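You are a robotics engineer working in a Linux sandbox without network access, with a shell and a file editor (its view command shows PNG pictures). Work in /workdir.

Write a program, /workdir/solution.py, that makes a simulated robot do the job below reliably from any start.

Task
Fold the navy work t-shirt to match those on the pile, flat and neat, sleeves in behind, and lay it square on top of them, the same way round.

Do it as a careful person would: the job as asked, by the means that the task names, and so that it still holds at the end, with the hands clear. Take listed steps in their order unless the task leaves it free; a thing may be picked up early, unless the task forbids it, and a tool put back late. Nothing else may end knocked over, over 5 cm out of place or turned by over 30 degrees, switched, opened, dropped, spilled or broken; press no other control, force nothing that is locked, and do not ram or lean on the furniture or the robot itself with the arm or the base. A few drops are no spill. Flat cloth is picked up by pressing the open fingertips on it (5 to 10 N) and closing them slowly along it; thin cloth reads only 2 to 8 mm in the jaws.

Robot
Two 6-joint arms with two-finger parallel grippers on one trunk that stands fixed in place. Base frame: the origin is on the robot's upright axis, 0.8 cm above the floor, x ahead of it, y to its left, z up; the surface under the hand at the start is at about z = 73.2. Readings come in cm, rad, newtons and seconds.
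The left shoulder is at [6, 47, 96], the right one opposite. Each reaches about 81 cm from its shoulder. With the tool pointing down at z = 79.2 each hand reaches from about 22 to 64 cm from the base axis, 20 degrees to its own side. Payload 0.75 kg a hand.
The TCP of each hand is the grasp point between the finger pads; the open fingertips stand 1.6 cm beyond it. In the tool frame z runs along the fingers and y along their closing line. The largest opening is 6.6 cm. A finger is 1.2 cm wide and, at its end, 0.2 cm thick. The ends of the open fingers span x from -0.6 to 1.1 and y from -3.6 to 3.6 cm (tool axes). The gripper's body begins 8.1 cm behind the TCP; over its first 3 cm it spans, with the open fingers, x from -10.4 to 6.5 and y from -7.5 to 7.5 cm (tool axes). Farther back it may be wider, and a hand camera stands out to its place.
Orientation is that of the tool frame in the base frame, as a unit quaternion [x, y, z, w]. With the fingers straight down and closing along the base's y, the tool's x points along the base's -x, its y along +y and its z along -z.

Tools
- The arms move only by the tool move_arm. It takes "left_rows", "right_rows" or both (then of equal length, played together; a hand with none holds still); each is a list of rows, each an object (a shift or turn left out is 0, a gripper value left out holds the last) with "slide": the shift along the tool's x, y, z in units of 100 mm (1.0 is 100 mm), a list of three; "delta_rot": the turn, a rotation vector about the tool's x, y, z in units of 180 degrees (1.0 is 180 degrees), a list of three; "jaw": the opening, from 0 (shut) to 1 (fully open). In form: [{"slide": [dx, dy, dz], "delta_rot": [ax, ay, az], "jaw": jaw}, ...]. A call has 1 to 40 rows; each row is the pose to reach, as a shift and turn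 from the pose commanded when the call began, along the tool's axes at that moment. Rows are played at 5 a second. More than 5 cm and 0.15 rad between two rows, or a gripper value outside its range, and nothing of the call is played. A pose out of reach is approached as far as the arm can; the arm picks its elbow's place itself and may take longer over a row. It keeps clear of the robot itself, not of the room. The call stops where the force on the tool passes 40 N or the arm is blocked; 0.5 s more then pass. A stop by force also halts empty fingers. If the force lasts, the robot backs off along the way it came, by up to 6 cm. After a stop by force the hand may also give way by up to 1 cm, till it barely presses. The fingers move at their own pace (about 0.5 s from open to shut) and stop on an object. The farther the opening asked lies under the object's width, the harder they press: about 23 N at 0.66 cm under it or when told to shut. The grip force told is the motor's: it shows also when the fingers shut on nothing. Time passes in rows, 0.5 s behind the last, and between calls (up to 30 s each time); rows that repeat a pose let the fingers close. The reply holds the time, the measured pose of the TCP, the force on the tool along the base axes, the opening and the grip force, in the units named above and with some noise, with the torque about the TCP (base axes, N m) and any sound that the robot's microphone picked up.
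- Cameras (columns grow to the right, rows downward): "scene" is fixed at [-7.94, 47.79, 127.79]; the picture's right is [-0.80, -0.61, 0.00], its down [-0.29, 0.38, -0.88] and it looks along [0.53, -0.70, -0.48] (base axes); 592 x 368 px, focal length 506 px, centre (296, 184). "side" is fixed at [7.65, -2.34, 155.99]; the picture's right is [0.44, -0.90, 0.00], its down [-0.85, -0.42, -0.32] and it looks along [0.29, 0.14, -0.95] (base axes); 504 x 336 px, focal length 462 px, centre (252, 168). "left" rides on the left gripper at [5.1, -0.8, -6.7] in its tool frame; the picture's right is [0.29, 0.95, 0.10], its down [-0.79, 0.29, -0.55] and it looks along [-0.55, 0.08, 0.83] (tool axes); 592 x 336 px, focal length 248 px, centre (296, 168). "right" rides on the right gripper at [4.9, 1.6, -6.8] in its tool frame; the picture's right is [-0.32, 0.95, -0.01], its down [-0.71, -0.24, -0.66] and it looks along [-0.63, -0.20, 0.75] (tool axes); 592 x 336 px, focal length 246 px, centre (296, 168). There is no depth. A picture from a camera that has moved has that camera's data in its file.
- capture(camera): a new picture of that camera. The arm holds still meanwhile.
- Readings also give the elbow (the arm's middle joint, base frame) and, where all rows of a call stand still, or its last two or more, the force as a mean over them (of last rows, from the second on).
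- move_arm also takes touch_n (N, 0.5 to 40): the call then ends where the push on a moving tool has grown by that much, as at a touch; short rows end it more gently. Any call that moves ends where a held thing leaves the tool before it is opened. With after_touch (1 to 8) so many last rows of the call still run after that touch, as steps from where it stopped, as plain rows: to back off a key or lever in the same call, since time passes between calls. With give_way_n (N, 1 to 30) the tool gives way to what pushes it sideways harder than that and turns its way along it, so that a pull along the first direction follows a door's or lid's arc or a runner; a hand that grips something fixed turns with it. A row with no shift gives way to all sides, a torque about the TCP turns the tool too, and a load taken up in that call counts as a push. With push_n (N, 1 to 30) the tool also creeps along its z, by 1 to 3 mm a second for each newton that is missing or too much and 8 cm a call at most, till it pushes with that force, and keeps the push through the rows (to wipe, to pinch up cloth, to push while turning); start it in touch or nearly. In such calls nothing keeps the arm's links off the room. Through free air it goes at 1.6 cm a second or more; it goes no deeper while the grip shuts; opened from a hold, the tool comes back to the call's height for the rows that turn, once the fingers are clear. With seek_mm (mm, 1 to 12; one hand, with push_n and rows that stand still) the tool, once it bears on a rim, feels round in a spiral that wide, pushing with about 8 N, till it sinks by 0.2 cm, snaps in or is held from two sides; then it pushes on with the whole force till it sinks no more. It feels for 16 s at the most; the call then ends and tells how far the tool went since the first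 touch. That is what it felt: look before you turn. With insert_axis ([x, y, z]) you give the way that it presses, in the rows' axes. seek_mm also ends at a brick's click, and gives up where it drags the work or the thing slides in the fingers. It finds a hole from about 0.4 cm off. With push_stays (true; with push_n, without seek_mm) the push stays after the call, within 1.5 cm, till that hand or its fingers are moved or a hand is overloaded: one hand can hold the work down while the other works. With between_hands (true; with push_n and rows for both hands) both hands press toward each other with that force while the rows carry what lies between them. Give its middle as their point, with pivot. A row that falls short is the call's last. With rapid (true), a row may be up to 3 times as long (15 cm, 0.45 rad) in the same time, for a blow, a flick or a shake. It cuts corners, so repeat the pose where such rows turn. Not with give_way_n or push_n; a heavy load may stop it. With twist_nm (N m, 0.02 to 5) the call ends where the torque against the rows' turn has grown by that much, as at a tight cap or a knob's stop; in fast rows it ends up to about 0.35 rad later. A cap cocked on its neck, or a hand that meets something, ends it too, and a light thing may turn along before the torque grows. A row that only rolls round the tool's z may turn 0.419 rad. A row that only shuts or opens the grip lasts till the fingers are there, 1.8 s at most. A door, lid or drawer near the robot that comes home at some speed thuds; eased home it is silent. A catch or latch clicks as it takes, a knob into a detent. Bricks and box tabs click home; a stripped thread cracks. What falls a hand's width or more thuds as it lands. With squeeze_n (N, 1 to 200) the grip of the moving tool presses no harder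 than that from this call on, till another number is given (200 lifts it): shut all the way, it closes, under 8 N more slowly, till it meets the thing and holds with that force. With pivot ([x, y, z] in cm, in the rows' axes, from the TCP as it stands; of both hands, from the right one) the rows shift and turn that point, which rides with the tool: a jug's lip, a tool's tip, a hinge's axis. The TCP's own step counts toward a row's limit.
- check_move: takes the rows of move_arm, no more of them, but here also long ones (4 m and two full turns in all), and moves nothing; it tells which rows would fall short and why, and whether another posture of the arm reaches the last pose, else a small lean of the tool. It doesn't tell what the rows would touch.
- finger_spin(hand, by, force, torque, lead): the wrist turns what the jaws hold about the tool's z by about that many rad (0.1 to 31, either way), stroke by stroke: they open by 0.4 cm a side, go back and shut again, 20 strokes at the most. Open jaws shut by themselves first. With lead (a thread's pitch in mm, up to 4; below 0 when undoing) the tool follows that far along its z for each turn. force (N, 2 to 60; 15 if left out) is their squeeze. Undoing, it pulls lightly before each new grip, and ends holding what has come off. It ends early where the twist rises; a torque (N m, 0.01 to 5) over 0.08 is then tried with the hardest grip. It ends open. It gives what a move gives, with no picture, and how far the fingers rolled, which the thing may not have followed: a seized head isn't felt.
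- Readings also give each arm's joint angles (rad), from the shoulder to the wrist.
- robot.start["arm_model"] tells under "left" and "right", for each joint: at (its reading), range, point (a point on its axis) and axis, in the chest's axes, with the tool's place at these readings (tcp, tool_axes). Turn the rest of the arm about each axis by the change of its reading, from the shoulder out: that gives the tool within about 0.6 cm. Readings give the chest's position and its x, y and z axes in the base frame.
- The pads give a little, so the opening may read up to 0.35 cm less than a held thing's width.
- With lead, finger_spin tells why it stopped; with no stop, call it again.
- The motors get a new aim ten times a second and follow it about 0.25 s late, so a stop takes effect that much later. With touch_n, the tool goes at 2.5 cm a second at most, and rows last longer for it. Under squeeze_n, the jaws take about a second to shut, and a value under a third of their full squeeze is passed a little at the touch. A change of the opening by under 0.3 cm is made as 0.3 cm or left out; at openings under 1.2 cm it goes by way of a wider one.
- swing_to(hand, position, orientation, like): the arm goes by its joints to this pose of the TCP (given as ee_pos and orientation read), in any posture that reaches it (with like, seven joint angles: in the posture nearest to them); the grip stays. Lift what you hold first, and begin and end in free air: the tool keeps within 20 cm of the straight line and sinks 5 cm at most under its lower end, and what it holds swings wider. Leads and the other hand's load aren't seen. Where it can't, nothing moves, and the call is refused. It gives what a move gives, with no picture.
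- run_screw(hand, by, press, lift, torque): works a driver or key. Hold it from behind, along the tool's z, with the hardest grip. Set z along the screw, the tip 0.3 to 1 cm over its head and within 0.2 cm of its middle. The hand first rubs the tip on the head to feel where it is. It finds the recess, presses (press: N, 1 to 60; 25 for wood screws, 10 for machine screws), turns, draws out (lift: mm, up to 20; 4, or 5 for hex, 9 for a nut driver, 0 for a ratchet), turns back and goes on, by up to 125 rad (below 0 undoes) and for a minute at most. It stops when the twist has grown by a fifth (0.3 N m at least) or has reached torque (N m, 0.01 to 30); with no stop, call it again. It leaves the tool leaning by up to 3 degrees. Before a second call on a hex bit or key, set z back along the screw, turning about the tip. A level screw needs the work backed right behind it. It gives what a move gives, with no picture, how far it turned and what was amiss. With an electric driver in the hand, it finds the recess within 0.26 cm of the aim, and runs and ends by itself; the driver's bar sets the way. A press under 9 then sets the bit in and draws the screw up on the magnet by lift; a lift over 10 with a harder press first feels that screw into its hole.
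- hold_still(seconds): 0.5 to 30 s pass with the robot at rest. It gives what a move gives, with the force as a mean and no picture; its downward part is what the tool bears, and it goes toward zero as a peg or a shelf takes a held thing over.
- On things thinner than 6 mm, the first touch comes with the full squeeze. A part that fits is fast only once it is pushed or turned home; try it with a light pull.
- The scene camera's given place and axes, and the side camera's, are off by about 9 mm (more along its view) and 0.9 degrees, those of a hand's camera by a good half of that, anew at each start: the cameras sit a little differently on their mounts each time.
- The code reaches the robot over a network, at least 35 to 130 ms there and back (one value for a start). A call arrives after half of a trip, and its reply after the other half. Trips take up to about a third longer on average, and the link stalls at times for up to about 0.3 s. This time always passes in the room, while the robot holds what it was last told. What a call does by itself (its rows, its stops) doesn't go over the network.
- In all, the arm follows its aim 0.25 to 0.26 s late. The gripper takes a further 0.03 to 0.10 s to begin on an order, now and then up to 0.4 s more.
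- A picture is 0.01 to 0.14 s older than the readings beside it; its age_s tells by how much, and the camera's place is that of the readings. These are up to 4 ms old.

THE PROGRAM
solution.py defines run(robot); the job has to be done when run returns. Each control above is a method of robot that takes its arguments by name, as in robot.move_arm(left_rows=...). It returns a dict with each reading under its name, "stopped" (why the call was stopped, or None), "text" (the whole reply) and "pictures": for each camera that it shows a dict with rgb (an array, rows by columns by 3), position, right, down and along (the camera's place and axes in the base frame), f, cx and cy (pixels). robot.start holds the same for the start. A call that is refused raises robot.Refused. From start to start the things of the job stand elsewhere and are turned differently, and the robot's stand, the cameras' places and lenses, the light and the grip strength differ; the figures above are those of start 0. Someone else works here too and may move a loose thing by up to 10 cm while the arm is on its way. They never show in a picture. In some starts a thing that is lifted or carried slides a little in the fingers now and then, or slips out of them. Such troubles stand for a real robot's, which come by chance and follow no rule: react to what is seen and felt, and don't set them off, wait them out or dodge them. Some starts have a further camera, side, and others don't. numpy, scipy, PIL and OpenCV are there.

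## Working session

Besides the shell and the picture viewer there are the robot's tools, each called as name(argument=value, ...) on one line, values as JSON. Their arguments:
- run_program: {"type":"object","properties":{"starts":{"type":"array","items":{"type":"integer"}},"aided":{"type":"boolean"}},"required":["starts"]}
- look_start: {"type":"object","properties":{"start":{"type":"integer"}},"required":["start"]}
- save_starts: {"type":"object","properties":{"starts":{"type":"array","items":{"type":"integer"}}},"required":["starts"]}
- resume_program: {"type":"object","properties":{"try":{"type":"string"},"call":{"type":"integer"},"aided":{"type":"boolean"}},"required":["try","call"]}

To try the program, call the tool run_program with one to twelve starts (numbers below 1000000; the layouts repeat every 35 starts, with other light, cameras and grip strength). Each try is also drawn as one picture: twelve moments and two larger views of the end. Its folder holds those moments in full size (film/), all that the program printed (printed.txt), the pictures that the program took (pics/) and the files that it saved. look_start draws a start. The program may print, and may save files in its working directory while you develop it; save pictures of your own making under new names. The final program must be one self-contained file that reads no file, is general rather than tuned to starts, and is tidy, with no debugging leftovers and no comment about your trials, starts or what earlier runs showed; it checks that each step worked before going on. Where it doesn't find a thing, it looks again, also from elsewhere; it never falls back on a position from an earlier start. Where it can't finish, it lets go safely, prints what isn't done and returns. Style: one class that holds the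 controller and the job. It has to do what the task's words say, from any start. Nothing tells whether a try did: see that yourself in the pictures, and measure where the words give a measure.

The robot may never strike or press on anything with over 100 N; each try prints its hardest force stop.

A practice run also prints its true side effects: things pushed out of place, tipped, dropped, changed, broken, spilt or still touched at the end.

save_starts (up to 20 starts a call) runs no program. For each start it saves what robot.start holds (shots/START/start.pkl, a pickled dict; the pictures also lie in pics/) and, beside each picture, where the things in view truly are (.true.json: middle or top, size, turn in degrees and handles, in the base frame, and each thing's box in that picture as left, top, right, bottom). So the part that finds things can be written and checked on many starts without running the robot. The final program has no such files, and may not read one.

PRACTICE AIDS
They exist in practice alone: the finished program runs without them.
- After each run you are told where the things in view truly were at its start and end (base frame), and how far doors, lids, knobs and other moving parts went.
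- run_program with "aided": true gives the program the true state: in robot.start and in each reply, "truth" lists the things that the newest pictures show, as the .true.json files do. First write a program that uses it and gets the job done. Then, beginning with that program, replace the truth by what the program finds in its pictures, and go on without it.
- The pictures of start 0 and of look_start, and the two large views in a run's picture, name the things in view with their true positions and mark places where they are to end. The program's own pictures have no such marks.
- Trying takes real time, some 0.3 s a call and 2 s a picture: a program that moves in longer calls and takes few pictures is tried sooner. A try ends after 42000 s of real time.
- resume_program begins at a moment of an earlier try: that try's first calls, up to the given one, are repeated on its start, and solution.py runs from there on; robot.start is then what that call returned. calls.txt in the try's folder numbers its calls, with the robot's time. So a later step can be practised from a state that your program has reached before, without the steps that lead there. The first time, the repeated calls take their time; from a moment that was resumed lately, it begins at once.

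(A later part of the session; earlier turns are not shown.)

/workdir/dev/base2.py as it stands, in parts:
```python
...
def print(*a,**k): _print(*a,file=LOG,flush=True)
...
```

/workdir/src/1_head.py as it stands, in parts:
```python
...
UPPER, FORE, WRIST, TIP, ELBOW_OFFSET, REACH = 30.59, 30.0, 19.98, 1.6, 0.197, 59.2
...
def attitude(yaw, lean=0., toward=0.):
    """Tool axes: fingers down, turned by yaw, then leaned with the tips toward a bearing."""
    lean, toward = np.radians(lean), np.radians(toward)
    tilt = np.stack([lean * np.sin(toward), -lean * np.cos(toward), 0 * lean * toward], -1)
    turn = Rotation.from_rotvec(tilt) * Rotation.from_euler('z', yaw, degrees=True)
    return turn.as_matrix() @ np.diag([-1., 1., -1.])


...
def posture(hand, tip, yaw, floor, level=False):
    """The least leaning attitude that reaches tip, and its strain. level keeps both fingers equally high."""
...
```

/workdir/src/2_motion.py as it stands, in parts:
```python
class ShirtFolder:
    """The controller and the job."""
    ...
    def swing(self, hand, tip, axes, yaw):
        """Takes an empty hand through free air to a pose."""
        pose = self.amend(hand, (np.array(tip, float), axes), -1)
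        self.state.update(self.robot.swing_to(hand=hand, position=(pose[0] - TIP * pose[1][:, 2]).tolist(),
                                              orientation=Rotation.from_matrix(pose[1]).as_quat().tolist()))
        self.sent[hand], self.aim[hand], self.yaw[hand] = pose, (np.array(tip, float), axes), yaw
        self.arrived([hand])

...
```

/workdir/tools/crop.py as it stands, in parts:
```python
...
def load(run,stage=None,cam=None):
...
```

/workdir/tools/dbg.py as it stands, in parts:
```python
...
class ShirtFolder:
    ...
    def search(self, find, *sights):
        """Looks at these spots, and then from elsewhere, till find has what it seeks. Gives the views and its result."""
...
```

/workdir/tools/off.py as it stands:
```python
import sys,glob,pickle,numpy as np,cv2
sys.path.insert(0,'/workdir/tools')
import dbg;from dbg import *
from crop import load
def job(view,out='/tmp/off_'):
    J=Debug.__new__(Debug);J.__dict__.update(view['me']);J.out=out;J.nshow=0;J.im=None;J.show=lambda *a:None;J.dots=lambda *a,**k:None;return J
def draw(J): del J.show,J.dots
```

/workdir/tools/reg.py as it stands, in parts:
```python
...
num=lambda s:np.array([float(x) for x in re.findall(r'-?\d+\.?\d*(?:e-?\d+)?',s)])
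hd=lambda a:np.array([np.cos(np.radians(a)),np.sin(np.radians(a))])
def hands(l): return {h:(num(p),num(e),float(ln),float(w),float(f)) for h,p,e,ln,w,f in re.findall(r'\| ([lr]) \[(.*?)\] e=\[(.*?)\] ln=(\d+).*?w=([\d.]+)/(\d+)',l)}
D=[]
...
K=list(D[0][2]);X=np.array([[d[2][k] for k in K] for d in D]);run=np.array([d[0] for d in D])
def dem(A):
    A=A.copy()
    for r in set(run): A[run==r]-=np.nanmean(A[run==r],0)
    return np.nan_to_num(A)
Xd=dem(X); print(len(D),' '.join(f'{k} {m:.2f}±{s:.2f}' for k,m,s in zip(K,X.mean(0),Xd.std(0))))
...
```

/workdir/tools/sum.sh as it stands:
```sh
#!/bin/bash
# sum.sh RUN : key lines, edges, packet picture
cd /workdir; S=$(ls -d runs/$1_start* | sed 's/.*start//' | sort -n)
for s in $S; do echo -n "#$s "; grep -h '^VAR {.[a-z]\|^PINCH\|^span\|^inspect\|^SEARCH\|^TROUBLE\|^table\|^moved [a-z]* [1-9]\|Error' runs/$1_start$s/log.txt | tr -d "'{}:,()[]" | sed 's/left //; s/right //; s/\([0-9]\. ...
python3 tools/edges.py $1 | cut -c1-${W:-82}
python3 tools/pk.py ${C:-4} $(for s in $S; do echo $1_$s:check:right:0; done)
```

```bash
cd /workdir && cp -r src old/src_049; W=100 tools/sum.sh 049; python3 tools/tru.py 049; awk '/=== check/,0' runs/049_start302/log.txt | grep -v '^truth' | cut -c1-200
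```

```text
#281 edge 27.53;spr 0 0.22/33 0.14/32;hal 0 0.38/33 0.38/32;len 28.66 axis 24.86;sid 0 0.62/33;sid 0 0.32/32;bey 2.2;
#289 edge 18.06;spr 0 0.26/19 0.2/17;hal 0 0.38/21 0.29/22;len 26.99 axis 12.17;sid 0 0.61/17;sid 0 0.38/17;bey 0.9;
#293 edge 27.47;spr 0 0.17/33 0.17/32;hal 0 0.37/32 0.31/33;len 28.07 axis 14.56;sid 0 0.51/32;sid 0 0.31/32;bey 1.5;
#295 edge 20.56;spr 0 0.2/33 0.16/33;hal 0 0.31/33 0.35/33;len 27.88 axis 16.73;sid 0 0.62/15;sid 0 0.39/33;bey 1.8;
#296 edge 16.76;spr 0 0.2/29 0.18/29;hal 0 0.34/29 0.31/29;len 27.99 axis 18.50;sid 0 0.64/16;sid 0 0.36/29;bey 1.3;
#297 edge 23.77;spr 0 0.23/26 0.19/26;hal 0 0.42/25 0.34/26;len 30.12 axis 12.83;sid 0 0.63/18;sid 0 0.25/25;bey 2.8;
#298 edge 19.3 ;spr 0 0.2/24 0.17/21;hal 0 0.38/19 0.38/20;len 27.14 axis 21.71;sid 0 0.55/19;sid 0 0.38/23;bey 1.7;
#300 edge 24.65;spr 0 0.19/23 0.19/21;hal 0 0.34/23 0.42/16;len 29.09 axis 14.14;sid 0 0.5/22;sid 0 0.44/17;bey 1.1;
#301 edge 17.1 ;spr 0 0.23/33 0.18/32;hal 0 0.34/33 0.31/33;len 27.99 axis 18.20;sid 0 0.52/33;sid 0 0.34/33;bey 1.5;
#302 edge 20.89;spr 0 0.21/22 0.18/22;hal 0 0.38/21 0.35/21;len 26.86 axis 14.07;sid 0 0.61/18;sid 0 0.37/16;bey 1.5;TROUBLE a move ended early hand out of reach approached as far as the arm can;
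#303 edge 24.65;spr 0 0.17/33 0.17/32;hal 0 0.4/32 0.36/32;len 28.79 axis 18.97;sid 0 0.63/19;sid 0 0.36/32;bey 1.7;
#305 edge 17.78;spr 0 0.2/19 0.18/22;hal 0 0.38/21 0.4/22;len 28.48 axis 12.79;sid 0 0.6/20;sid 0 0.54/20;bey 1.9;
      left(col mid fold)  right(col mid fold) bottom(l r) tips(l r) print x y a | believed pile - tr
 281  15.4  14.8  14.3 -14.9 -14.9   nan -18.1 -17.6  18.5  19.2   0.3  -0.2   1.2  -0.1  -0.6   0.2
 289  14.0  14.1  13.7 -15.1 -14.9   nan -19.1 -17.4  16.9  16.3  -0.8  -0.4   2.6  -0.8  -0.5   0.5
 293  15.3  14.9  14.1 -14.9 -14.9   nan -16.7 -16.8  20.0  19.2   2.1  -0.7  -7.1   0.2  -0.3   0.8
 295  15.5  15.4  14.4 -14.2 -14.3 -15.0 -19.2 -18.0  16.9  17.5   1.0   0.0  -2.7  -1.1   0.0   2.7
 296  13.3  13.0  12.4 -16.4 -16.3 -16.0 -16.9 -17.7  18.9  17.9   2.3  -1.1   4.2  -0.0  -1.2  -1.6
 297  13.2  13.5  12.6 -15.3 -14.8 -14.8 -16.9 -17.7  19.5  18.2   1.6  -1.8  -5.9  -1.0  -0.5   0.2
 298  14.8  14.6  13.9 -14.3 -14.3 -14.4 -16.4 -16.5  19.1  18.9   3.8   0.2  -7.9  -0.1   0.1   1.5
 300  14.6  15.6  15.8 -14.7 -14.5   nan -18.5 -18.8  19.1  17.7   1.1   1.3  -4.0  -0.2   0.4  -3.4
 301  14.9  14.6  13.4 -14.4 -14.9 -15.6 -18.6 -17.2  18.2  18.7   0.5   1.0   5.5  -1.0  -0.5   4.1
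 302  14.1  14.0  12.7 -14.8 -14.6 -14.9 -17.8 -17.2  18.3  18.0   1.6  -1.0   2.2  -0.6  -0.3   1.7
 303  15.3  15.7  15.7 -14.6 -14.3   nan -17.1 -17.5  18.3  18.9   1.3   3.4  -4.2  -0.4   1.0  -0.3
 305  14.1  14.2  13.9 -15.0 -15.1 -16.0 -19.4 -17.7  18.7  17.8   1.6  -1.0  -0.8  -0.8  -0.6   1.4
mean  14.7  14.6  13.9 -14.8 -14.8 -15.0 -17.9 -17.6  18.6  18.1   1.5  -0.3  -1.8  -0.5  -0.4   0.6
 std   0.8   0.8   1.0   0.6   0.5   0.6   1.0   0.6   0.9   0.8   1.1   1.3   4.3   0.4   0.5   1.8
 281  13.8  16.0 -18.1  12.3 -17.2 -14.2  15.6 -15.4  17.4  -0.9  -1.1  -0.5   5.1   9.6   6.6  13.4  -5.8
 289  14.3  14.5 -19.2  12.8 -17.6 -14.2  13.6 -14.9  16.1  -0.8  -2.1  -0.1   4.5   9.6   2.4  13.1  -8.2
 293  16.8  14.4 -15.8  12.0 -17.3 -13.9  20.0 -10.0  18.6  -2.2  -0.3  -0.3   5.7  11.8   4.3  11.5  -5.8
 295  14.4  15.3 -17.9  12.6 -15.8 -14.8  16.9 -13.9  17.2   0.4  -1.1   0.1   5.0  10.1   6.6  12.2  -2.6
 296  16.3  14.4 -16.7  11.0 -15.1 -14.9  16.3 -15.9  18.0  -1.4  -0.1  -1.1   5.1  11.9   5.7  13.4  -6.6
 297  19.0  12.0 -15.7  11.2 -17.2 -12.6  16.6 -15.8  19.8  -1.6   1.1   0.1   4.3  13.1   2.9  11.7  -3.6
 298  18.9  13.8 -14.9  11.4 -14.7 -14.7  15.4 -16.0  19.3  -2.1   1.6  -0.7   4.9  12.6   2.6  13.5  -4.7
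 300  17.0  12.8 -16.8  15.1 -17.1 -13.5  19.0  -9.2  17.5  -1.4  -2.0   0.2   4.7   7.3  -0.2   9.4  -6.6
 301  15.4  15.0 -18.2  11.2 -15.8 -14.0  16.5 -14.4  17.9   0.4  -0.9  -0.5   5.4  10.2   2.1  12.8  -5.0
 302  16.1  12.8 -17.8  10.7 -15.6 -13.8  16.5 -15.6  17.6   0.1  -0.3  -0.5   5.1  10.8   3.1  14.2  -5.0
 303  16.5  15.7 -16.7  14.7 -16.6 -12.2  15.9 -12.8  18.6   1.0  -0.5   0.9   4.8  12.2   6.5  10.6  -5.1
 305  15.9  14.0 -18.6  12.6 -16.5 -15.4  16.7 -15.2  18.0  -1.2  -1.4  -0.8   4.4   7.5   2.3  12.2  -6.7
      topL        botL        botR        topR        neck        centre      top   hemR        hemL
 med  16.2  14.4 -17.3  12.1 -16.6 -14.1  16.5 -15.1  17.9  -1.1  -0.7  -0.4   4.9  10.5   3.0  12.5  -5.4
 std   1.6   1.2   1.2   1.3   0.9   0.9   1.6   2.2   1.0   1.0   1.1   0.5   0.4   1.8   2.1   1.3   1.4
=== check t=197.3 real=2072 #138
[ 2076 t=199.7 #139] | r [ 34.9 -21. 34.4] e=[ 0.4 0.1 -1.6] ln=10 F=[ 1 0 -2] w=6.58/0
[ 2077 t=201.1 #141] | r [ 41.8 -30.2 35.2] e=[ 0. 0. -0.8] ln=10 F=[-5 -2 -3] w=6.58/0
inspect beyond 1.5 fit 0.75 angle 0.0 [ 2.18 -0.86]
[ 2080 t=202.6 #145] | l [29.9 30. 29.2] e=[-0.1 -0. -0.8] ln=0 F=[ 3 -1 1] w=2.94/0 | r [ 42.1 -30.1 34.8] e=[ 0.3 0.2 -1.2] ln=0 F=[5 3 2] w=6.58/0
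[ 2081 t=204.0 #146] | l [31.6 30.1 29.3] e=[-0.4 0.1 -0.7] ln=0 F=[-2 1 -2] w=6.59/0 | r [ 32.1 -29.8 29.4] e=[ 0.1 0.2 -0.6] ln=0 F=[3 1 2] w=6.58/0
=== return t=204.0 real=2081 #146
stroke (array([ 44.45, -21.5 ]), np.float64(-52.300000000000004)) (array([ 49.69, -26.2 ]), np.float64(-28.192793273925783)) [ 26.18 -13.13 -52.3   29.6  -26.02 -28.19]
[ 2084 t=207.4 #147] | r [22.9 -9.2 3.3] e=[-0.3 -0.1 1.6] ln=8 F=[0 0 1] w=6.58/0
TROUBLE a move ended early (right hand out of reach, approached as far as the arm can)
[ 2086 t=209.0 #151] | l [31.6 30.1 29.3] e=[-0.4 0.1 -0.7] ln=0 F=[-3 2 -2] w=6.59/0 | r [22.8 -9.9 13.8] e=[-0.1 -0.7 -1.2] ln=0 F=[ 1 0 -1] w=6.58/0
[ 2087 t=211.3 #152] | l [31.6 30.1 29.3] e=[-0.4 0.1 -0.7] ln=0 F=[-2 2 -2] w=6.59/0 | r [ 32.2 -30.4 28.9] e=[ 0.2 -0.4 -1.1] ln=0 F=[-1 1 -2] w=6.58/0
```

View /workdir/view/a.png

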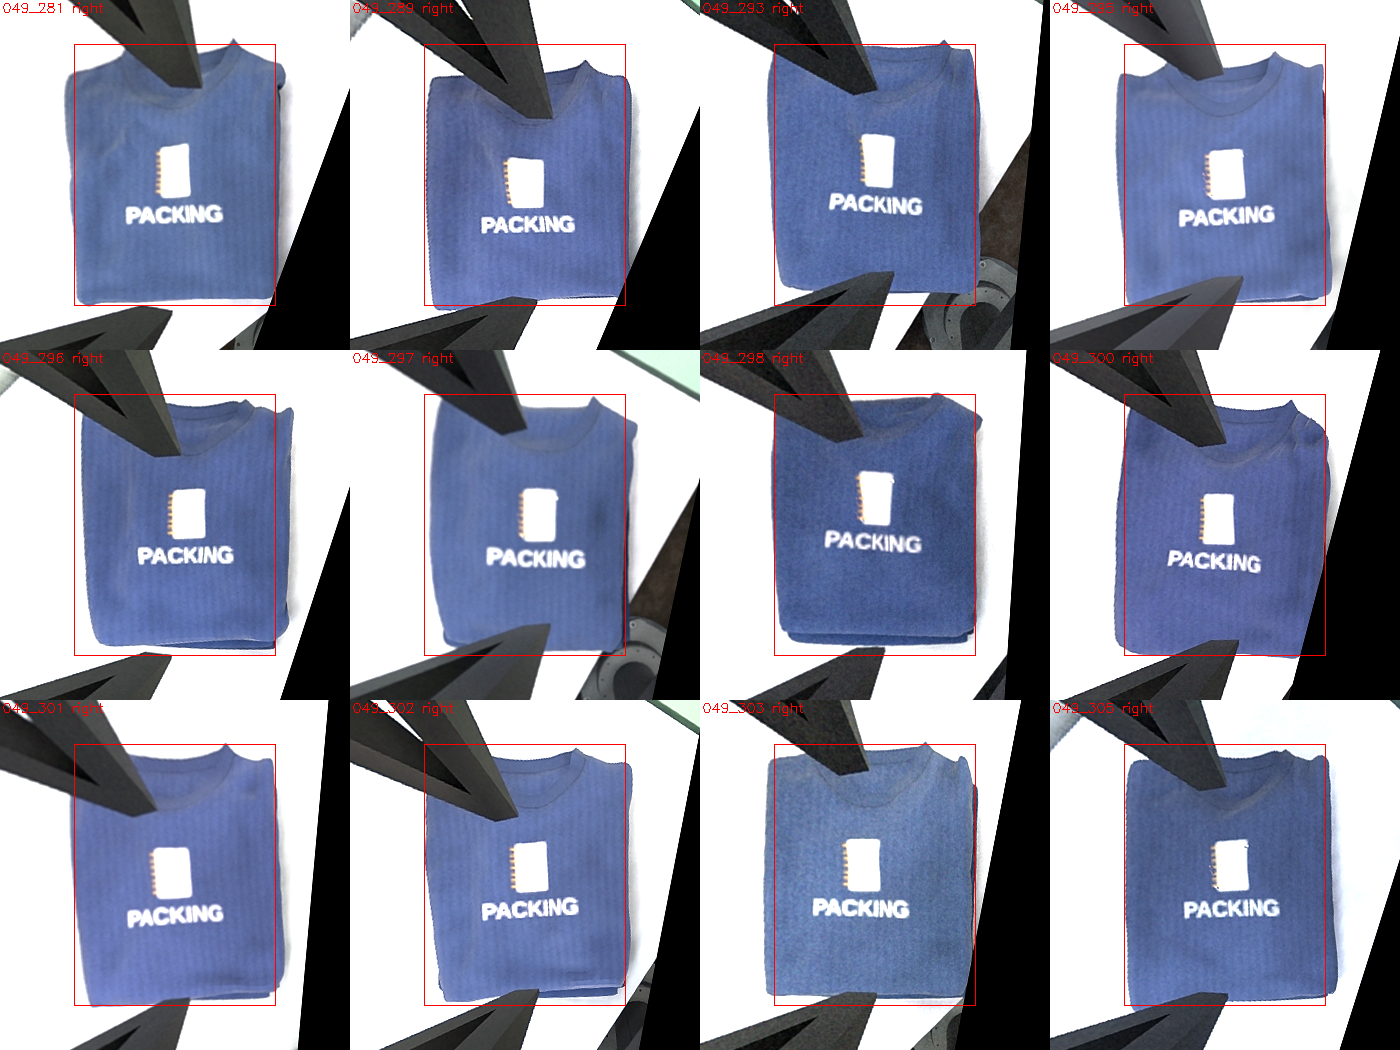

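```bash
cd /workdir; python3 tools/pk.py 4 049_293:fetch:right:-1 049_298:fetch:right:-1 049_300:fetch:right:-1 049_305:fetch:right:-1; python3 - <<'EOF'
import json,glob
for s in (293,295,296,297,298):
    for f in glob.glob(f'/workdir/shots/{s}/pics/*scene.true.json')+glob.glob(f'/workdir/shots/{s}/*scene.true.json'):
        d=json.load(open(f)); d=d if isinstance(d,list) else d.get('things',d)
        print(s,[{k:v for k,v in t.items() if k not in('box',)} for t in d if t['name'].startswith('fold')][:1])
print([list(t) for t in d])
EOF
```

```text
293 [{'name': 'folded work t-shirt', 'centre': [58.7, -34.9, 76.7], 'size': [28.6, 37.2, 2.0], 'yaw': -95.0, 'tilt': 0, 'foot_top_z': [75.7, 77.7]}]
295 [{'name': 'folded work t-shirt', 'centre': [52.2, -41.1, 77.5], 'size': [28.6, 37.2, 2.0], 'yaw': -93.0, 'tilt': 0, 'foot_top_z': [76.5, 78.4]}]
296 [{'name': 'folded work t-shirt', 'centre': [40.6, -34.7, 76.6], 'size': [28.6, 37.2, 2.0], 'yaw': -85.0, 'tilt': 0, 'foot_top_z': [75.6, 77.6]}]
297 [{'name': 'folded work t-shirt', 'centre': [53.8, -30.8, 76.4], 'size': [28.6, 37.2, 2.0], 'yaw': -87.0, 'tilt': 0, 'foot_top_z': [75.4, 77.3]}]
298 [{'name': 'folded work t-shirt', 'centre': [47.9, -45.5, 76.2], 'size': [28.6, 37.2, 2.0], 'yaw': -89.0, 'tilt': 0, 'foot_top_z': [75.3, 77.2]}]
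[['name', 'centre', 'corners', 'top_z', 'own_corners', 'lies_open', 'neck', 'box'], ['name', 'centre', 'size', 'yaw', 'tilt', 'foot_top_z', 'box'], ['name', 'centre', 'size', 'yaw', 'tilt', 'foot_top_z', 'box']]
```

View /workdir/view/a.png

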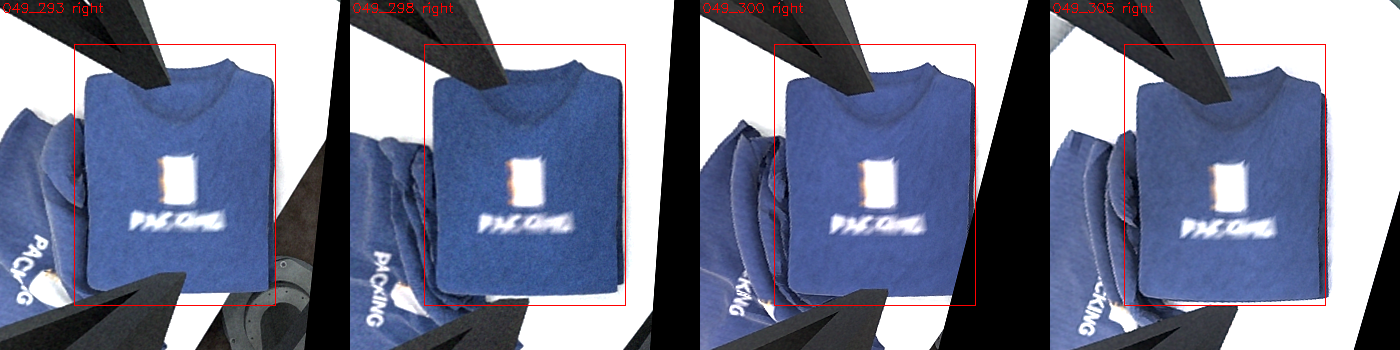

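```bash
cd /workdir && cat tools/reg.py; cat tools/edges.py; cat tools/crop.py
```

```text
import sys,re,glob,subprocess,os,json,numpy as np
np.set_printoptions(precision=2,suppress=True,linewidth=200)
num=lambda s:np.array([float(x) for x in re.findall(r'-?\d+\.?\d*(?:e-?\d+)?',s)])
hd=lambda a:np.array([np.cos(np.radians(a)),np.sin(np.radians(a))])
def hands(l): return {h:(num(p),num(e),float(ln),float(w),float(f)) for h,p,e,ln,w,f in re.findall(r'\| ([lr]) \[(.*?)\] e=\[(.*?)\] ln=(\d+).*?w=([\d.]+)/(\d+)',l)}
D=[]
for r in sys.argv[1:]:
    c=f'/tmp/edges{r}.txt'
    if not os.path.exists(c): open(c,'w').write(subprocess.run(['python3','tools/edges.py',r],capture_output=True,text=True).stdout)
    for l in open(c):
        t=l.split()
        if not t[0].isdigit(): continue
        e=np.array(t[1:17],float); T=open(f'runs/{r}_start{t[0]}/log.txt').read(); L=T.split('\n')
        if e[6]<-23: continue
        f={}
        sp=num([l for l in L if l.startswith('span')][-1]); f['len']=sp[0]; ax=f['axis']=sp[2]; f['dlen']=sp[1]-sp[0]
        s=[l for l in L if l.startswith('shoulder: print')][-1]; n=num(s); pm=n[:2]; f['ax-print']=ax-n[2]; f['notip']=float(len(n)<5)
        n=num([l for l in L if l.startswith('shoulder: tip')][-1]); f['ax-tip']=ax-n[2]; sh=n[3:5]
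        fe=[num(l) for l in L if l.startswith('fold end')]; wa=fe[-1][2:]
        f['moved']=(fe[-1][2:]-fe[0][2:])@hd(ax+90); f['printoff']=(sh-pm)@hd(ax+90)
        f['ax-fold']=ax+90-np.degrees(np.arctan2(*(fe[-1][:2]-wa)[::-1]))
        I=[i for i,l in enumerate(L) if l.startswith('PINCH sides')]
        R=[hands(L[i-2])['r'] for i in I if 'right' in L[i]][-1]; Lf=hands(L[I[-1]-2])['l']
        f['latR']=(R[0][:2]-sh)@hd(ax+90); f['latL']=(Lf[0][:2]-wa)@hd(ax+90); f['alongL']=(Lf[0][:2]-wa)@hd(ax); f['leanR']=R[2]; f['leanL']=Lf[2]
        f['span']=np.linalg.norm(R[0][:2]-Lf[0][:2])
        H=[hands(l) for l in L[I[-1]:I[-1]+30] if l[0]=='['][0]; f['wR']=H['r'][3]; f['wL']=H['l'][3]; f['dz']=H['l'][1][2]-H['r'][1][2]; f['taut']=np.linalg.norm(H['l'][0]-H['r'][0])-f['span']
        f['zR']=R[0][2]; f['zL']=Lf[0][2]
        p=num([l for l in L[:I[0]] if l.startswith('pile [')][-1]); f['px'],f['py'],f['pa']=p[:3]
        f['height']=num([l for l in L if l.startswith('table')][0])[1]
        f['size']=num([l for l in L if l.startswith('pile (')][-1].replace('float64',''))[4]
        for st in('spread','half'):
            i=[i for i,l in enumerate(L) if l.startswith('PINCH '+st)][-1]; H=[hands(l) for l in L[i:i+5] if l[0]=='['][0]; f[st+'L']=H['l'][3]; f[st+'R']=H['r'][3]
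        y=dict(angle=e[12]-e[15],botL=e[6]-e[13]+e[15]*.16,botR=e[7]-e[13]-e[15]*.16,tips=np.nanmean(e[8:10])-e[13],leftC=e[0]-e[14]-e[15]*.17,leftM=e[1]-e[14],leftF=e[2]-e[14]+e[15]*.19,right=np.nanmean(e[3:6])-e[14],printy=e[11]-e[14])
        D.append((r,t[0],f,y))
K=list(D[0][2]);X=np.array([[d[2][k] for k in K] for d in D]);run=np.array([d[0] for d in D])
def dem(A):
    A=A.copy()
    for r in set(run): A[run==r]-=np.nanmean(A[run==r],0)
    return np.nan_to_num(A)
Xd=dem(X); print(len(D),' '.join(f'{k} {m:.2f}±{s:.2f}' for k,m,s in zip(K,X.mean(0),Xd.std(0))))
for k in D[0][3]:
    y0=np.array([d[3][k] for d in D]);y=dem(y0);sel=[];o=f'{k} '+' '.join('%.1f'%np.nanmean(y0[run==r]) for r in sorted(set(run)))+f' sd {y.std():.2f}:'
    for _ in range(4):
        res=lambda s:(y-Xd[:,s]@np.linalg.lstsq(Xd[:,s],y,rcond=None)[0]).std()
        j=min(range(len(K)),key=lambda j:res(sel+[j]));sel.append(j);o+=f' {K[j]}->{res(sel):.2f}'
    print(o,np.linalg.lstsq(Xd[:,sel],y,rcond=None)[0])
# edges.py RUN [stage]: packet edges in the true pile frame (box is +-18.6, +-14.3), from the hand camera
import sys,glob,re
sys.path.insert(0,'/workdir/tools')
from off import *
np.set_printoptions(precision=1,suppress=True,sign=' ',linewidth=200)
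def edges(J,V,c,yaw,h):
    cloth,bare,marks=J.chart(V,h);line=J.outline(cloth);line=line[sample(cv2.dilate(np.uint8(bare),disk(1.0)),line)>0];p=local(line,c,yaw)
    def med(m,k): return np.median(p[m,k]) if m.sum()>2 else np.nan
    x,y=p.T;o=[med((abs(x-a)<3)&(y*s>8)&(y*s<20),1) for s in (1,-1) for a in (10,0,-11)]+[med((abs(y-a)<3)&(x<-10),0) for a in (9,-9)]+[x[(abs(y-a)<5)&(x<25)].max(initial=0) or np.nan for a in (7,-7)]
    m,a,f=J.match([(marks,J.print)],c,yaw,0.7)
    return np.r_[o,local(m,c,yaw),a-yaw]
rows=[];print('      left(col mid fold)  right(col mid fold) bottom(l r) tips(l r) print x y a | believed pile - true')
for d in sorted(glob.glob(f'/workdir/runs/{sys.argv[1]}_start*'),key=lambda d:int(d.split('start')[1])):
    st=sys.argv[2] if len(sys.argv)>2 else 'check'
    V=load(d.split('/')[-1],st,['right'])[-(2 if st[:5]=='check' else 1):]
    if not V: continue
    J=job(V[0]);p=V[-1]['things']['fold'];c=np.array(p['centre'][:2]);yaw=p['yaw']+90
    e=np.r_[edges(J,V,c,yaw,p['centre'][2]+(0.3 if st=='fetch' else 2.2)-J.table),local(J.pile[0],c,yaw),J.pile[1]-yaw];rows.append(e)
    print(d.split('start')[1].rjust(4),' '.join('%5.1f'%x for x in e),re.sub(r"[{}' ]",'',open(d+'/log.txt').readline()[4:-1]))
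print('mean',' '.join('%5.1f'%x for x in np.nanmedian(rows,0)));print(' std',' '.join('%5.1f'%x for x in np.nanstd(rows,0)))
# crop.py x0 x1 y0 y1 z res cols  RUN:STAGE:CAM[:index] ...   top view of single calibrated views -> view/a.png
import sys,glob,pickle,cv2,numpy as np
sys.path.insert(0,'/workdir/tools')
from scipy.spatial.transform import Rotation
def load(run,stage=None,cam=None):
    out=[];pics={}
    for f in sorted(glob.glob(f'/workdir/runs/{run}/pics/*.png')):
        if not f.split('/')[-1].startswith('000'):pics.setdefault(f[:-4].split('_')[-1],[]).append(f)
    cnt={}
    for f in sorted(glob.glob(f'/workdir/runs/{run}/v/*.pkl')):
        d=pickle.load(open(f,'rb'));v=d['view'];c=v['cam'];i=cnt.get(c,0);cnt[c]=i+1
        if (stage in(None,v['stage'])) and (cam is None or c in cam):
            v['file']=pics[c][i];v['rgb']=cv2.imread(pics[c][i])[...,::-1].copy();v['me']=m=d['me'];out.append(v)
            if 'fold' not in v['things'] and m['pile'] and m['height']: v['things']['fold']=dict(centre=[*m['pile'][0],m['table']+3.0],yaw=m['pile'][1]-90)
    return out
def top(v,x0,x1,y0,y1,z,res):
    me=v['me'];ch=v['levers']@me['errors'];ax=Rotation.from_rotvec(ch[:3]).apply([v['right'],v['down'],v['along']])
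    K=np.array([[v['f'],0,v['cx']],[0,v['f'],v['cy']],[0,0,1]])
    P=np.c_[[0,-1/res,0],[-1/res,0,0],np.r_[x1,y1,me['table']+z]-v['position']-ch[3:]]
    im=cv2.warpPerspective(v['rgb'],K@ax@P,(int((y1-y0)*res),int((x1-x0)*res)),flags=cv2.INTER_CUBIC|cv2.WARP_INVERSE_MAP)
    return np.uint8(np.clip(im[...,::-1]*(330/np.percentile(v['rgb'].reshape(-1,3),90,axis=0)[::-1]),0,255)).copy()
def grid(ims,cols,out='/workdir/view/a.png'):
    while len(ims)%cols:ims.append(0*ims[0])
    cv2.imwrite(out,np.vstack([np.hstack(ims[i:i+cols]) for i in range(0,len(ims),cols)]))
if __name__=='__main__':
    a=list(map(float,sys.argv[1:7]));ims=[]
    for s in sys.argv[8:]:
        r,st,c,*i=s.split(':');V=load(r.replace('_','_start'),st,[c])
        if not V:continue
        im=top(V[int(i[0]) if i else 0],*a);cv2.putText(im,r,(2,12),0,0.45,(0,0,255),1);ims.append(im)
    grid(ims,int(sys.argv[7]))
```

```bash
cd /workdir && python3 - <<'EOF'
s=open('tools/reg.py').read()
s=s.replace("        y=dict(angle=","""        tl=[l for l in L[I[-1]:I[-1]+30] if l.startswith('truth')][0]; Hh=[hands(l) for l in L[I[-1]:L.index(tl,I[-1])] if l[0]=='['][-1]
        oc=num(tl.split('own_corners=')[1])[:12].reshape(4,3); nk=num(tl.split('neck=')[1])[:3]; ce=num(tl.split('centre=')[1])[:3]; o=Hh['l'][0].copy(); o[2]+=num([l for l in L if l.startswith('table')][0])[0]
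        A=np.array([[*hd(p[2]),0],[*hd(p[2]+90),0],[0,0,1]]); ridge=A@(Hh['r'][0]-Hh['l'][0]); f['rx'],f['ry'],f['rz']=ridge
        if os.environ.get('T'):
          for nm,q in zip(('hemR','hemL','slL','slR','neck','cen'),[*oc,nk,ce]):
            for a,v in zip('xyz',A@(q-o)): f[nm+a]=v
        f['Lx']=(A@(o-[*p[:2],0]))[0]; f['Ly']=(A@(o-[*p[:2],0]))[1]
        y=dict(angle=""")
open('tools/reg.py','w').write(s)
EOF
T=1 python3 tools/reg.py 045 046 049;  python3 tools/reg.py 045 046 049 | tail -9
```

```text
Traceback (most recent call last):
  File "/workdir/tools/reg.py", line 26, in <module>
    H=[hands(l) for l in L[I[-1]:I[-1]+30] if l[0]=='['][0]; f['wR']=H['r'][3]; f['wL']=H['l'][3]; f['dz']=H['l'][1][2]-H['r'][1][2]; f['taut']=np.linalg.norm(H['l'][0]-H['r'][0])-f['span']
                                              ~^^^
IndexError: string index out of range
Traceback (most recent call last):
  File "/workdir/tools/reg.py", line 26, in <module>
    H=[hands(l) for l in L[I[-1]:I[-1]+30] if l[0]=='['][0]; f['wR']=H['r'][3]; f['wL']=H['l'][3]; f['dz']=H['l'][1][2]-H['r'][1][2]; f['taut']=np.linalg.norm(H['l'][0]-H['r'][0])-f['span']
                                              ~^^^
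IndexError: string index out of range
```

```bash
cd /workdir && sed -i "s/l\[0\]=='\['/l[:1]=='['/g" tools/reg.py; T=1 python3 tools/reg.py 045 046 049;  python3 tools/reg.py 045 046 049 | tail -9
```

```text
35 len 27.70±1.02 axis 17.48±3.78 dlen 0.44±0.27 ax-print 3.88±3.97 notip 0.06±0.22 ax-tip 4.91±4.24 moved 3.20±2.62 printoff 14.36±0.77 ax-fold -4.87±3.03 latR 0.08±0.34 latL -0.74±0.22 alongL -0.07±0.15 leanR 34.00±3.02 leanL 21.34±7.35 span 25.06±0.44 wR 0.58±0.06 wL 0.37±0.08 dz -1.26±0.16 taut 1.23±0.67 zR 0.86±0.20 zL 0.42±0.37 px 47.04±1.73 py -21.95±1.05 pa -50.81±3.86 height 3.60±0.09 size 27.75±0.16 spreadL 0.21±0.03 spreadR 0.19±0.03 halfL 0.37±0.04 halfR 0.36±0.04 rx 26.26±0.64 ry 0.39±0.27 rz 1.24±0.16 hemRx 27.09±1.84 hemRy -1.24±0.99 hemRz -33.95±1.36 hemLx 29.07±1.00 hemLy -0.94±0.76 hemLz -5.43±1.35 slLx 22.29±1.53 slLy -3.40±0.91 slLz -16.76±0.51 slRx 22.42±1.79 slRy 3.37±0.88 slRz -43.72±0.72 neckx 32.61±0.99 necky -2.59±1.16 neckz -8.24±0.71 cenx 15.49±0.98 ceny 0.08±0.45 cenz -14.73±0.41 Lx -15.21±1.08 Ly -9.66±0.36
angle 0.1 -1.0 -2.1 sd 3.56: py->2.98 px->2.66 neckz->2.44 Ly->2.34 [ 1.68  0.71 -1.55  1.97]
botL -17.9 -17.6 -17.3 sd 1.14: hemRx->0.93 taut->0.61 rz->0.54 alongL->0.46 [ 0.48 -1.25 -2.65  2.  ]
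botR -17.3 -17.2 -17.1 sd 0.51: Lx->0.39 cenx->0.34 size->0.31 ceny->0.28 [ 0.4   0.27 -1.   -0.3 ]
tips 18.3 18.1 18.9 sd 0.59: px->0.51 len->0.47 Lx->0.41 neckx->0.37 [-0.1   0.4   0.47  0.32]
leftC 14.2 14.6 14.7 sd 0.62: span->0.49 rz->0.46 printoff->0.43 wR->0.40 [-0.86  1.12  0.24 -2.46]
leftM 14.7 14.7 14.8 sd 0.63: leanR->0.52 zL->0.46 len->0.42 halfL->0.41 [-0.1  -0.74  0.18 -2.41]
leftF 14.4 14.6 14.3 sd 0.69: leanR->0.63 zL->0.57 hemRx->0.53 slRx->0.48 [-0.11 -0.95 -0.19  0.16]
right -14.6 -14.5 -14.7 sd 0.34: slLz->0.30 alongL->0.27 leanL->0.25 span->0.23 [-0.36  0.73 -0.02  0.28]
printy 0.8 0.8 0.2 sd 0.76: slRz->0.64 printoff->0.57 rz->0.49 ax-print->0.45 [-0.42  0.77  2.28 -0.07]
angle 0.1 -1.0 -2.1 sd 3.56: py->2.98 px->2.66 ry->2.57 ax-print->2.44 [ 1.84  1.03 -3.62 -0.22]
botL -17.9 -17.6 -17.3 sd 1.14: Lx->0.94 px->0.72 halfL->0.60 rz->0.55 [ 0.8  -0.38 10.01 -1.54]
botR -17.3 -17.2 -17.1 sd 0.51: Lx->0.39 latL->0.35 rx->0.31 wL->0.28 [ 0.48 -1.09  0.27 -2.03]
tips 18.3 18.1 18.9 sd 0.59: px->0.51 len->0.47 Lx->0.41 dz->0.40 [-0.18  0.35  0.29  0.72]
leftC 14.2 14.6 14.7 sd 0.62: span->0.49 rz->0.46 printoff->0.43 wR->0.40 [-0.86  1.12  0.24 -2.46]
leftM 14.7 14.7 14.8 sd 0.63: leanR->0.52 zL->0.46 len->0.42 halfL->0.41 [-0.1  -0.74  0.18 -2.41]
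leftF 14.4 14.6 14.3 sd 0.69: leanR->0.63 zL->0.57 Lx->0.55 taut->0.50 [-0.1  -0.83 -0.43 -0.58]
right -14.6 -14.5 -14.7 sd 0.34: spreadR->0.30 alongL->0.27 ax-print->0.26 zR->0.24 [-3.6   1.35  0.03 -0.51]
printy 0.8 0.8 0.2 sd 0.76: printoff->0.68 rz->0.59 ax-print->0.54 notip->0.52 [ 0.87  2.6  -0.09 -0.66]
```

```bash
cd /workdir && cat >> tools/reg.py <<'EOF'
if os.environ.get('F'):
    s=[K.index(k) for k in os.environ['F'].split(',')]
    for k in D[0][3]:
        y=dem(np.array([d[3][k] for d in D]));b=np.linalg.lstsq(Xd[:,s],y,rcond=None)[0];r=(y-Xd[:,s]@b).std()
        print(k,'%.2f->%.2f'%(y.std(),r),b,'t',b/(r*np.sqrt(np.diag(np.linalg.inv(Xd[:,s].T@Xd[:,s])))))
EOF
F=px,py,pa,len,leanR python3 tools/reg.py 042 043 044 | tail -9;  F=px,py,pa,len,leanR python3 tools/reg.py 042 043 044 045 046 049 | tail -18
```

```text
angle 2.48->2.28 [ 0.64  0.23 -0.12 -0.06  0.1 ] t [ 1.71  0.44 -0.58 -0.13  0.74]
botL 1.13->1.00 [-0.36 -0.25  0.08 -0.11  0.02] t [-2.2  -1.12  0.9  -0.56  0.42]
botR 0.36->0.31 [-0.09 -0.03  0.03 -0.13  0.03] t [-1.73 -0.41  0.95 -2.26  1.45]
tips 0.51->0.36 [-0.23 -0.05  0.05  0.08  0.06] t [-3.97 -0.65  1.45  1.15  2.93]
leftC 0.77->0.72 [ 0.04  0.21 -0.08  0.    0.02] t [ 0.32  1.31 -1.14  0.01  0.57]
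leftM 0.72->0.68 [ 0.08  0.16 -0.07  0.08  0.  ] t [ 0.74  1.07 -1.07  0.6   0.11]
leftF 0.82->0.73 [ 0.07  0.1  -0.08  0.15 -0.08] t [ 0.55  0.58 -1.17  1.04 -1.77]
right 0.33->0.29 [-0.06  0.02 -0.01 -0.1  -0.02] t [-1.31  0.25 -0.46 -1.81 -1.29]
printy 0.80->0.73 [ 0.09  0.15 -0.01 -0.28 -0.01] t [ 0.77  0.93 -0.17 -1.99 -0.21]
angle -1.7 -2.8 -0.9 0.1 -1.0 -2.1 sd 3.09: py->2.86 px->2.66 ax-print->2.51 Ly->2.36 [ 1.07  0.55 -0.3   3.18]
botL -17.3 -17.4 -18.9 -17.9 -17.6 -17.3 sd 1.13: px->1.04 Lx->0.88 size->0.84 wR->0.81 [-0.29  0.63  1.79  3.77]
botR -17.1 -17.5 -17.6 -17.3 -17.2 -17.1 sd 0.44: Lx->0.36 latL->0.34 wL->0.32 taut->0.31 [ 0.45 -0.86 -2.4   0.18]
tips 18.4 18.2 18.5 18.3 18.1 18.9 sd 0.56: px->0.46 ax-fold->0.45 len->0.43 Lx->0.41 [-0.17 -0.04  0.23  0.22]
leftC 14.7 14.4 14.6 14.2 14.6 14.7 sd 0.69: printoff->0.63 span->0.61 latL->0.59 halfL->0.58 [ 0.32 -0.38 -0.62 -3.28]
leftM 15.3 15.1 15.5 14.7 14.7 14.8 sd 0.67: moved->0.62 pa->0.60 dz->0.57 rx->0.56 [ 0.15 -0.05 -0.57 -0.21]
leftF 15.4 14.8 15.8 14.4 14.6 14.3 sd 0.75: axis->0.70 dz->0.66 Lx->0.63 taut->0.60 [ 0.09 -0.8  -0.37 -0.48]
right -14.4 -14.1 -14.2 -14.6 -14.5 -14.7 sd 0.34: px->0.32 spreadL->0.31 len->0.30 latR->0.28 [-0.09  3.11 -0.15 -0.4 ]
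printy 0.0 0.8 0.4 0.8 0.8 0.2 sd 0.78: printoff->0.70 latR->0.61 px->0.57 height->0.55 [ 0.82  1.25  0.13 -1.64]
angle 3.09->2.63 [ 0.67  1.32 -0.07 -0.33  0.03] t [ 2.44  3.69 -0.54 -1.04  0.3 ]
botL 1.13->0.97 [-0.31 -0.18  0.01 -0.32  0.01] t [-3.05 -1.4   0.21 -2.76  0.2 ]
botR 0.44->0.38 [-0.06 -0.04  0.01 -0.21  0.01] t [-1.59 -0.81  0.41 -4.51  0.97]
tips 0.56->0.42 [-0.18 -0.11  0.02  0.14  0.05] t [-4.16 -1.93  0.71  2.76  2.79]
leftC 0.69->0.67 [ 0.08  0.08 -0.03  0.15 -0.01] t [ 1.15  0.84 -0.84  1.86 -0.45]
leftM 0.67->0.61 [ 0.12  0.11 -0.07  0.13 -0.04] t [ 1.87  1.33 -2.08  1.81 -1.83]
leftF 0.75->0.67 [ 0.07  0.15 -0.06  0.14 -0.08] t [ 0.94  1.6  -1.58  1.69 -2.93]
right 0.34->0.31 [-0.08 -0.02  0.01 -0.09 -0.  ] t [-2.53 -0.58  0.75 -2.42 -0.34]
printy 0.78->0.73 [ 0.11  0.06 -0.03 -0.18 -0.04] t [ 1.46  0.64 -0.78 -2.03 -1.31]
```

```bash
cd /workdir && cat src/1_head.py src/2_motion.py | grep -v '#D$' > solution.py && cat >> solution.py <<'EOF'

def run(robot):
    J = ShirtFolder(robot); out = open('log.txt', 'w')
    h = 'right'
    J.swing(h, (32, -20, 95), attitude(-30.), -30.)
    tip0, axes0 = J.sent[h]
    for table in (73., 75.):
      for yaw in (-75., -52., -25., 0.):
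        for y in (-4, -9, -14, -22, -35, -48):
            for x in (20, 21.5, 23, 24.5, 26, 27.5):
                rows = []
                for z in (18, 9, 1.7):
                    tip = np.array([x, y, table + z]); axes, bad = posture(h, tip, yaw, table)
                    rows.append({'slide': (axes0.T @ (tip - tip0 - TIP * (axes - axes0)[:, 2]) / 10).tolist(),
                                 'delta_rot': (Rotation.from_matrix(axes0.T @ axes).as_rotvec() / np.pi).tolist()})
                r = robot.check_move(right_rows=rows)
                print(table, yaw, y, x, '%.0f %.1f' % (np.degrees(np.arccos(min(1, -axes[2, 2]))), bad), '|', r['text'].replace('\n', ' ')[:400], file=out, flush=True)
EOF
```

```text
(no output)
```

run_program(starts=[302], aided=true)

```text
start 302: the program ran to its end; ended at 24 s after 289 calls; force stops 0; side effects: none; picture: runs/050_start302/film.png
truly, at the start (base frame, cm): navy work t-shirt middle [41.8, 15.9, 76.2], its own corners (two of the hem, then the upper outer ends) [[32.9, -1.6, 74.6], [23.5, 26.5, 74.9], [42.7, 40.2, 74.9], [48.9, -1.8, 76.9]], the middle of its top edge [53.7, 22.8, 75.3], 32% lying open; folded work t-shirt middle [47.2, -30.8, 77.4], turned -94.0 degrees; folded work t-shirt middle [47.6, -32.0, 75.3], turned -96.0 degrees
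truly, at the end (base frame, cm): navy work t-shirt middle [41.8, 15.9, 76.2], its own corners (two of the hem, then the upper outer ends) [[32.9, -1.6, 74.6], [23.5, 26.5, 74.9], [42.7, 40.2, 74.9], [48.9, -1.8, 76.9]], the middle of its top edge [53.7, 22.8, 75.3], 32% lying open; folded work t-shirt middle [47.2, -30.8, 77.4], turned -94.0 degrees; folded work t-shirt middle [47.6, -32.0, 75.3], turned -96.0 degrees
```

```bash
cd /workdir && f=runs/050_start302/log.txt; wc -l $f; cut -d'|' -f2 $f | sed 's/[0-9.]\+/N/g' | sort | uniq -c | sort -rn | head -8 | cut -c1-420; grep '^table' runs/049_start302/log.txt
```

```text
288 runs/050_start302/log.txt
    206  every row is in reach
     25  right hand would fall short: row N (row N: the arm would meet the robot's body; short by N cm and N rad; no clear posture reaches the last pose from here; it does with the tool turned by [-N, N, N] rad about the base axes)
     15  right hand would fall short: row N, N (row N: the arm would meet the robot's body; short by N cm and N rad; no clear posture reaches the last pose from here)
     14  right hand would fall short: row N (row N: the arm would meet the robot's body; short by N cm and N rad; no clear posture reaches the last pose from here)
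     13  right hand would fall short: row N, N (row N: the arm would meet the robot's body; short by N cm and N rad; no clear posture reaches the last pose from here; it does with the tool turned by [-N, N, N] rad about the base axes)
      8  right hand would fall short: row N, N (row N: the arm would meet the robot's body; short by N cm and N rad; another posture of the arm reaches the last pose)
      3  right hand would fall short: row N (row N: the arm would meet the robot's body; short by N cm and N rad; no clear posture reaches the last pose from here; it does with the tool turned by [N, N, N] rad about the base axes)
      2  right hand would fall short: row N (row N: the arm would meet the robot's body; short by N cm and N rad; no clear posture reaches the last pose from here; it does with the tool turned by [N, N, -N] rad about the base axes)
table 74.7607392988218 height 3.544138121543895 edge [-0.05 20.89]
```

```bash
cd /workdir && cat > tools/probe.py <<'EOF'
import re,sys
L=open(sys.argv[1]).read().strip().split('\n');rows={}
for l in L:
    a,t=l.split('|');tb,yaw,y,x,ln,bad=a.split();m=re.search(r'short: row ([\d, ]+).*?short by ([\d.]+)',t)
    rows.setdefault((yaw,y),[]).append((ln+('!' if float(bad) else '')+('/'+m[1][0]+':'+m[2] if m else '')).ljust(9))
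for k,v in rows.items(): print(k[0][:-2].rjust(3),k[1].rjust(3),''.join(v[:6]),'|',''.join(v[6:]))
EOF
python3 tools/probe.py runs/050_start302/log.txt
```

```text
-75  -4 28/2:1.8 22/2:1.1 22       16       8        0         | 8/3:7.2  8/3:6.4  8/3:1.8  6        6        0        
-75  -9 28/2:1.8 22/2:1.1 20       16       8        0         | 8/3:7.2  8/3:6.4  8/3:1.7  6        6        0        
-75 -14 28/2:1.8 22/2:1.1 20       16       8        0         | 8/3:7.2  8/3:6.4  8/3:1.7  6        6        0        
-75 -22 26/2:1.8 22/2:1.1 22       16       8        0         | 8/3:7.2  8/3:6.5  8/3:1.8  6        6        0        
-75 -35 28/2:1.8 22/2:1.1 20       16       8        0         | 8/3:7.2  8/3:6.4  8/3:1.8  6        6        0        
-75 -48 28/2:7.0 22/2:3.7 22/3:5.7 16       8        0         | 8/2:5.1  8/2:1.5  8/3:3.5  6        6        0        
-52  -4 20/2:1.8 20/2:0.7 20       20       12       4         | 14/3:7.2 8/3:5.8  6/3:1.7  6        6        4        
-52  -9 20/2:1.8 20/2:0.7 22       20       12       4         | 14/3:7.2 8/3:5.8  6/3:1.4  6        6        4        
-52 -14 22/2:1.9 22/2:0.7 22       20       12       4         | 14/3:7.2 8/3:5.8  6/3:1.5  6        6        4        
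-52 -22 20/2:1.9 20/2:0.7 20       20       12       4         | 14/3:7.2 8/3:5.8  6/3:1.7  6        6        4        
-52 -35 20/2:1.8 22/2:0.7 22       20       12       4         | 14/3:7.2 8/3:5.8  6/3:1.5  6        6        4        
-52 -48 20/2:6.7 20/2:3.3 20/2:0.4 20       12       4         | 14/2:4.8 8/2:1.3  6/3:4.7  6        6        4        
-25  -4 24/2:1.8 20       20       16       8        0         | 8/3:7.0  8/3:1.2  8        6        6        0        
-25  -9 24/2:1.8 20       20       16       8        0         | 8/3:7.2  8/3:1.2  8        6        6        0        
-25 -14 24/2:1.9 20       22       16       8        0         | 8/3:7.2  8/3:1.4  8        6        6        0        
-25 -22 24/2:1.9 20       20       16       8        0         | 10/3:7.2 8/3:1.1  8        6        6        0        
-25 -35 24/2:1.8 20       20       16       8        0         | 8/3:7.2  8/3:1.2  8        6        6        0        
-25 -48 24/2:2.6 20       20       16       8        0         | 8/2:0.4  8/3:1.2  8        6        6        0        
  0  -4 26       18       10       2        0        0         | 10       10       10       2        0        0        
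  0  -9 26       18       10       2        0        0         | 10       10       10       2        0        0        
  0 -14 26       18       10       2        0        0         | 10       10       10       2        0        0        
  0 -22 26       18       10       2        0        0         | 10       10       10       2        0        0        
  0 -35 26       18       10       2        0        0         | 10       10       10       2        0        0        
  0 -48 26/2:0.6 18       10       2        0        0         | 10/3:5.2 10       10       2        0        0        
```

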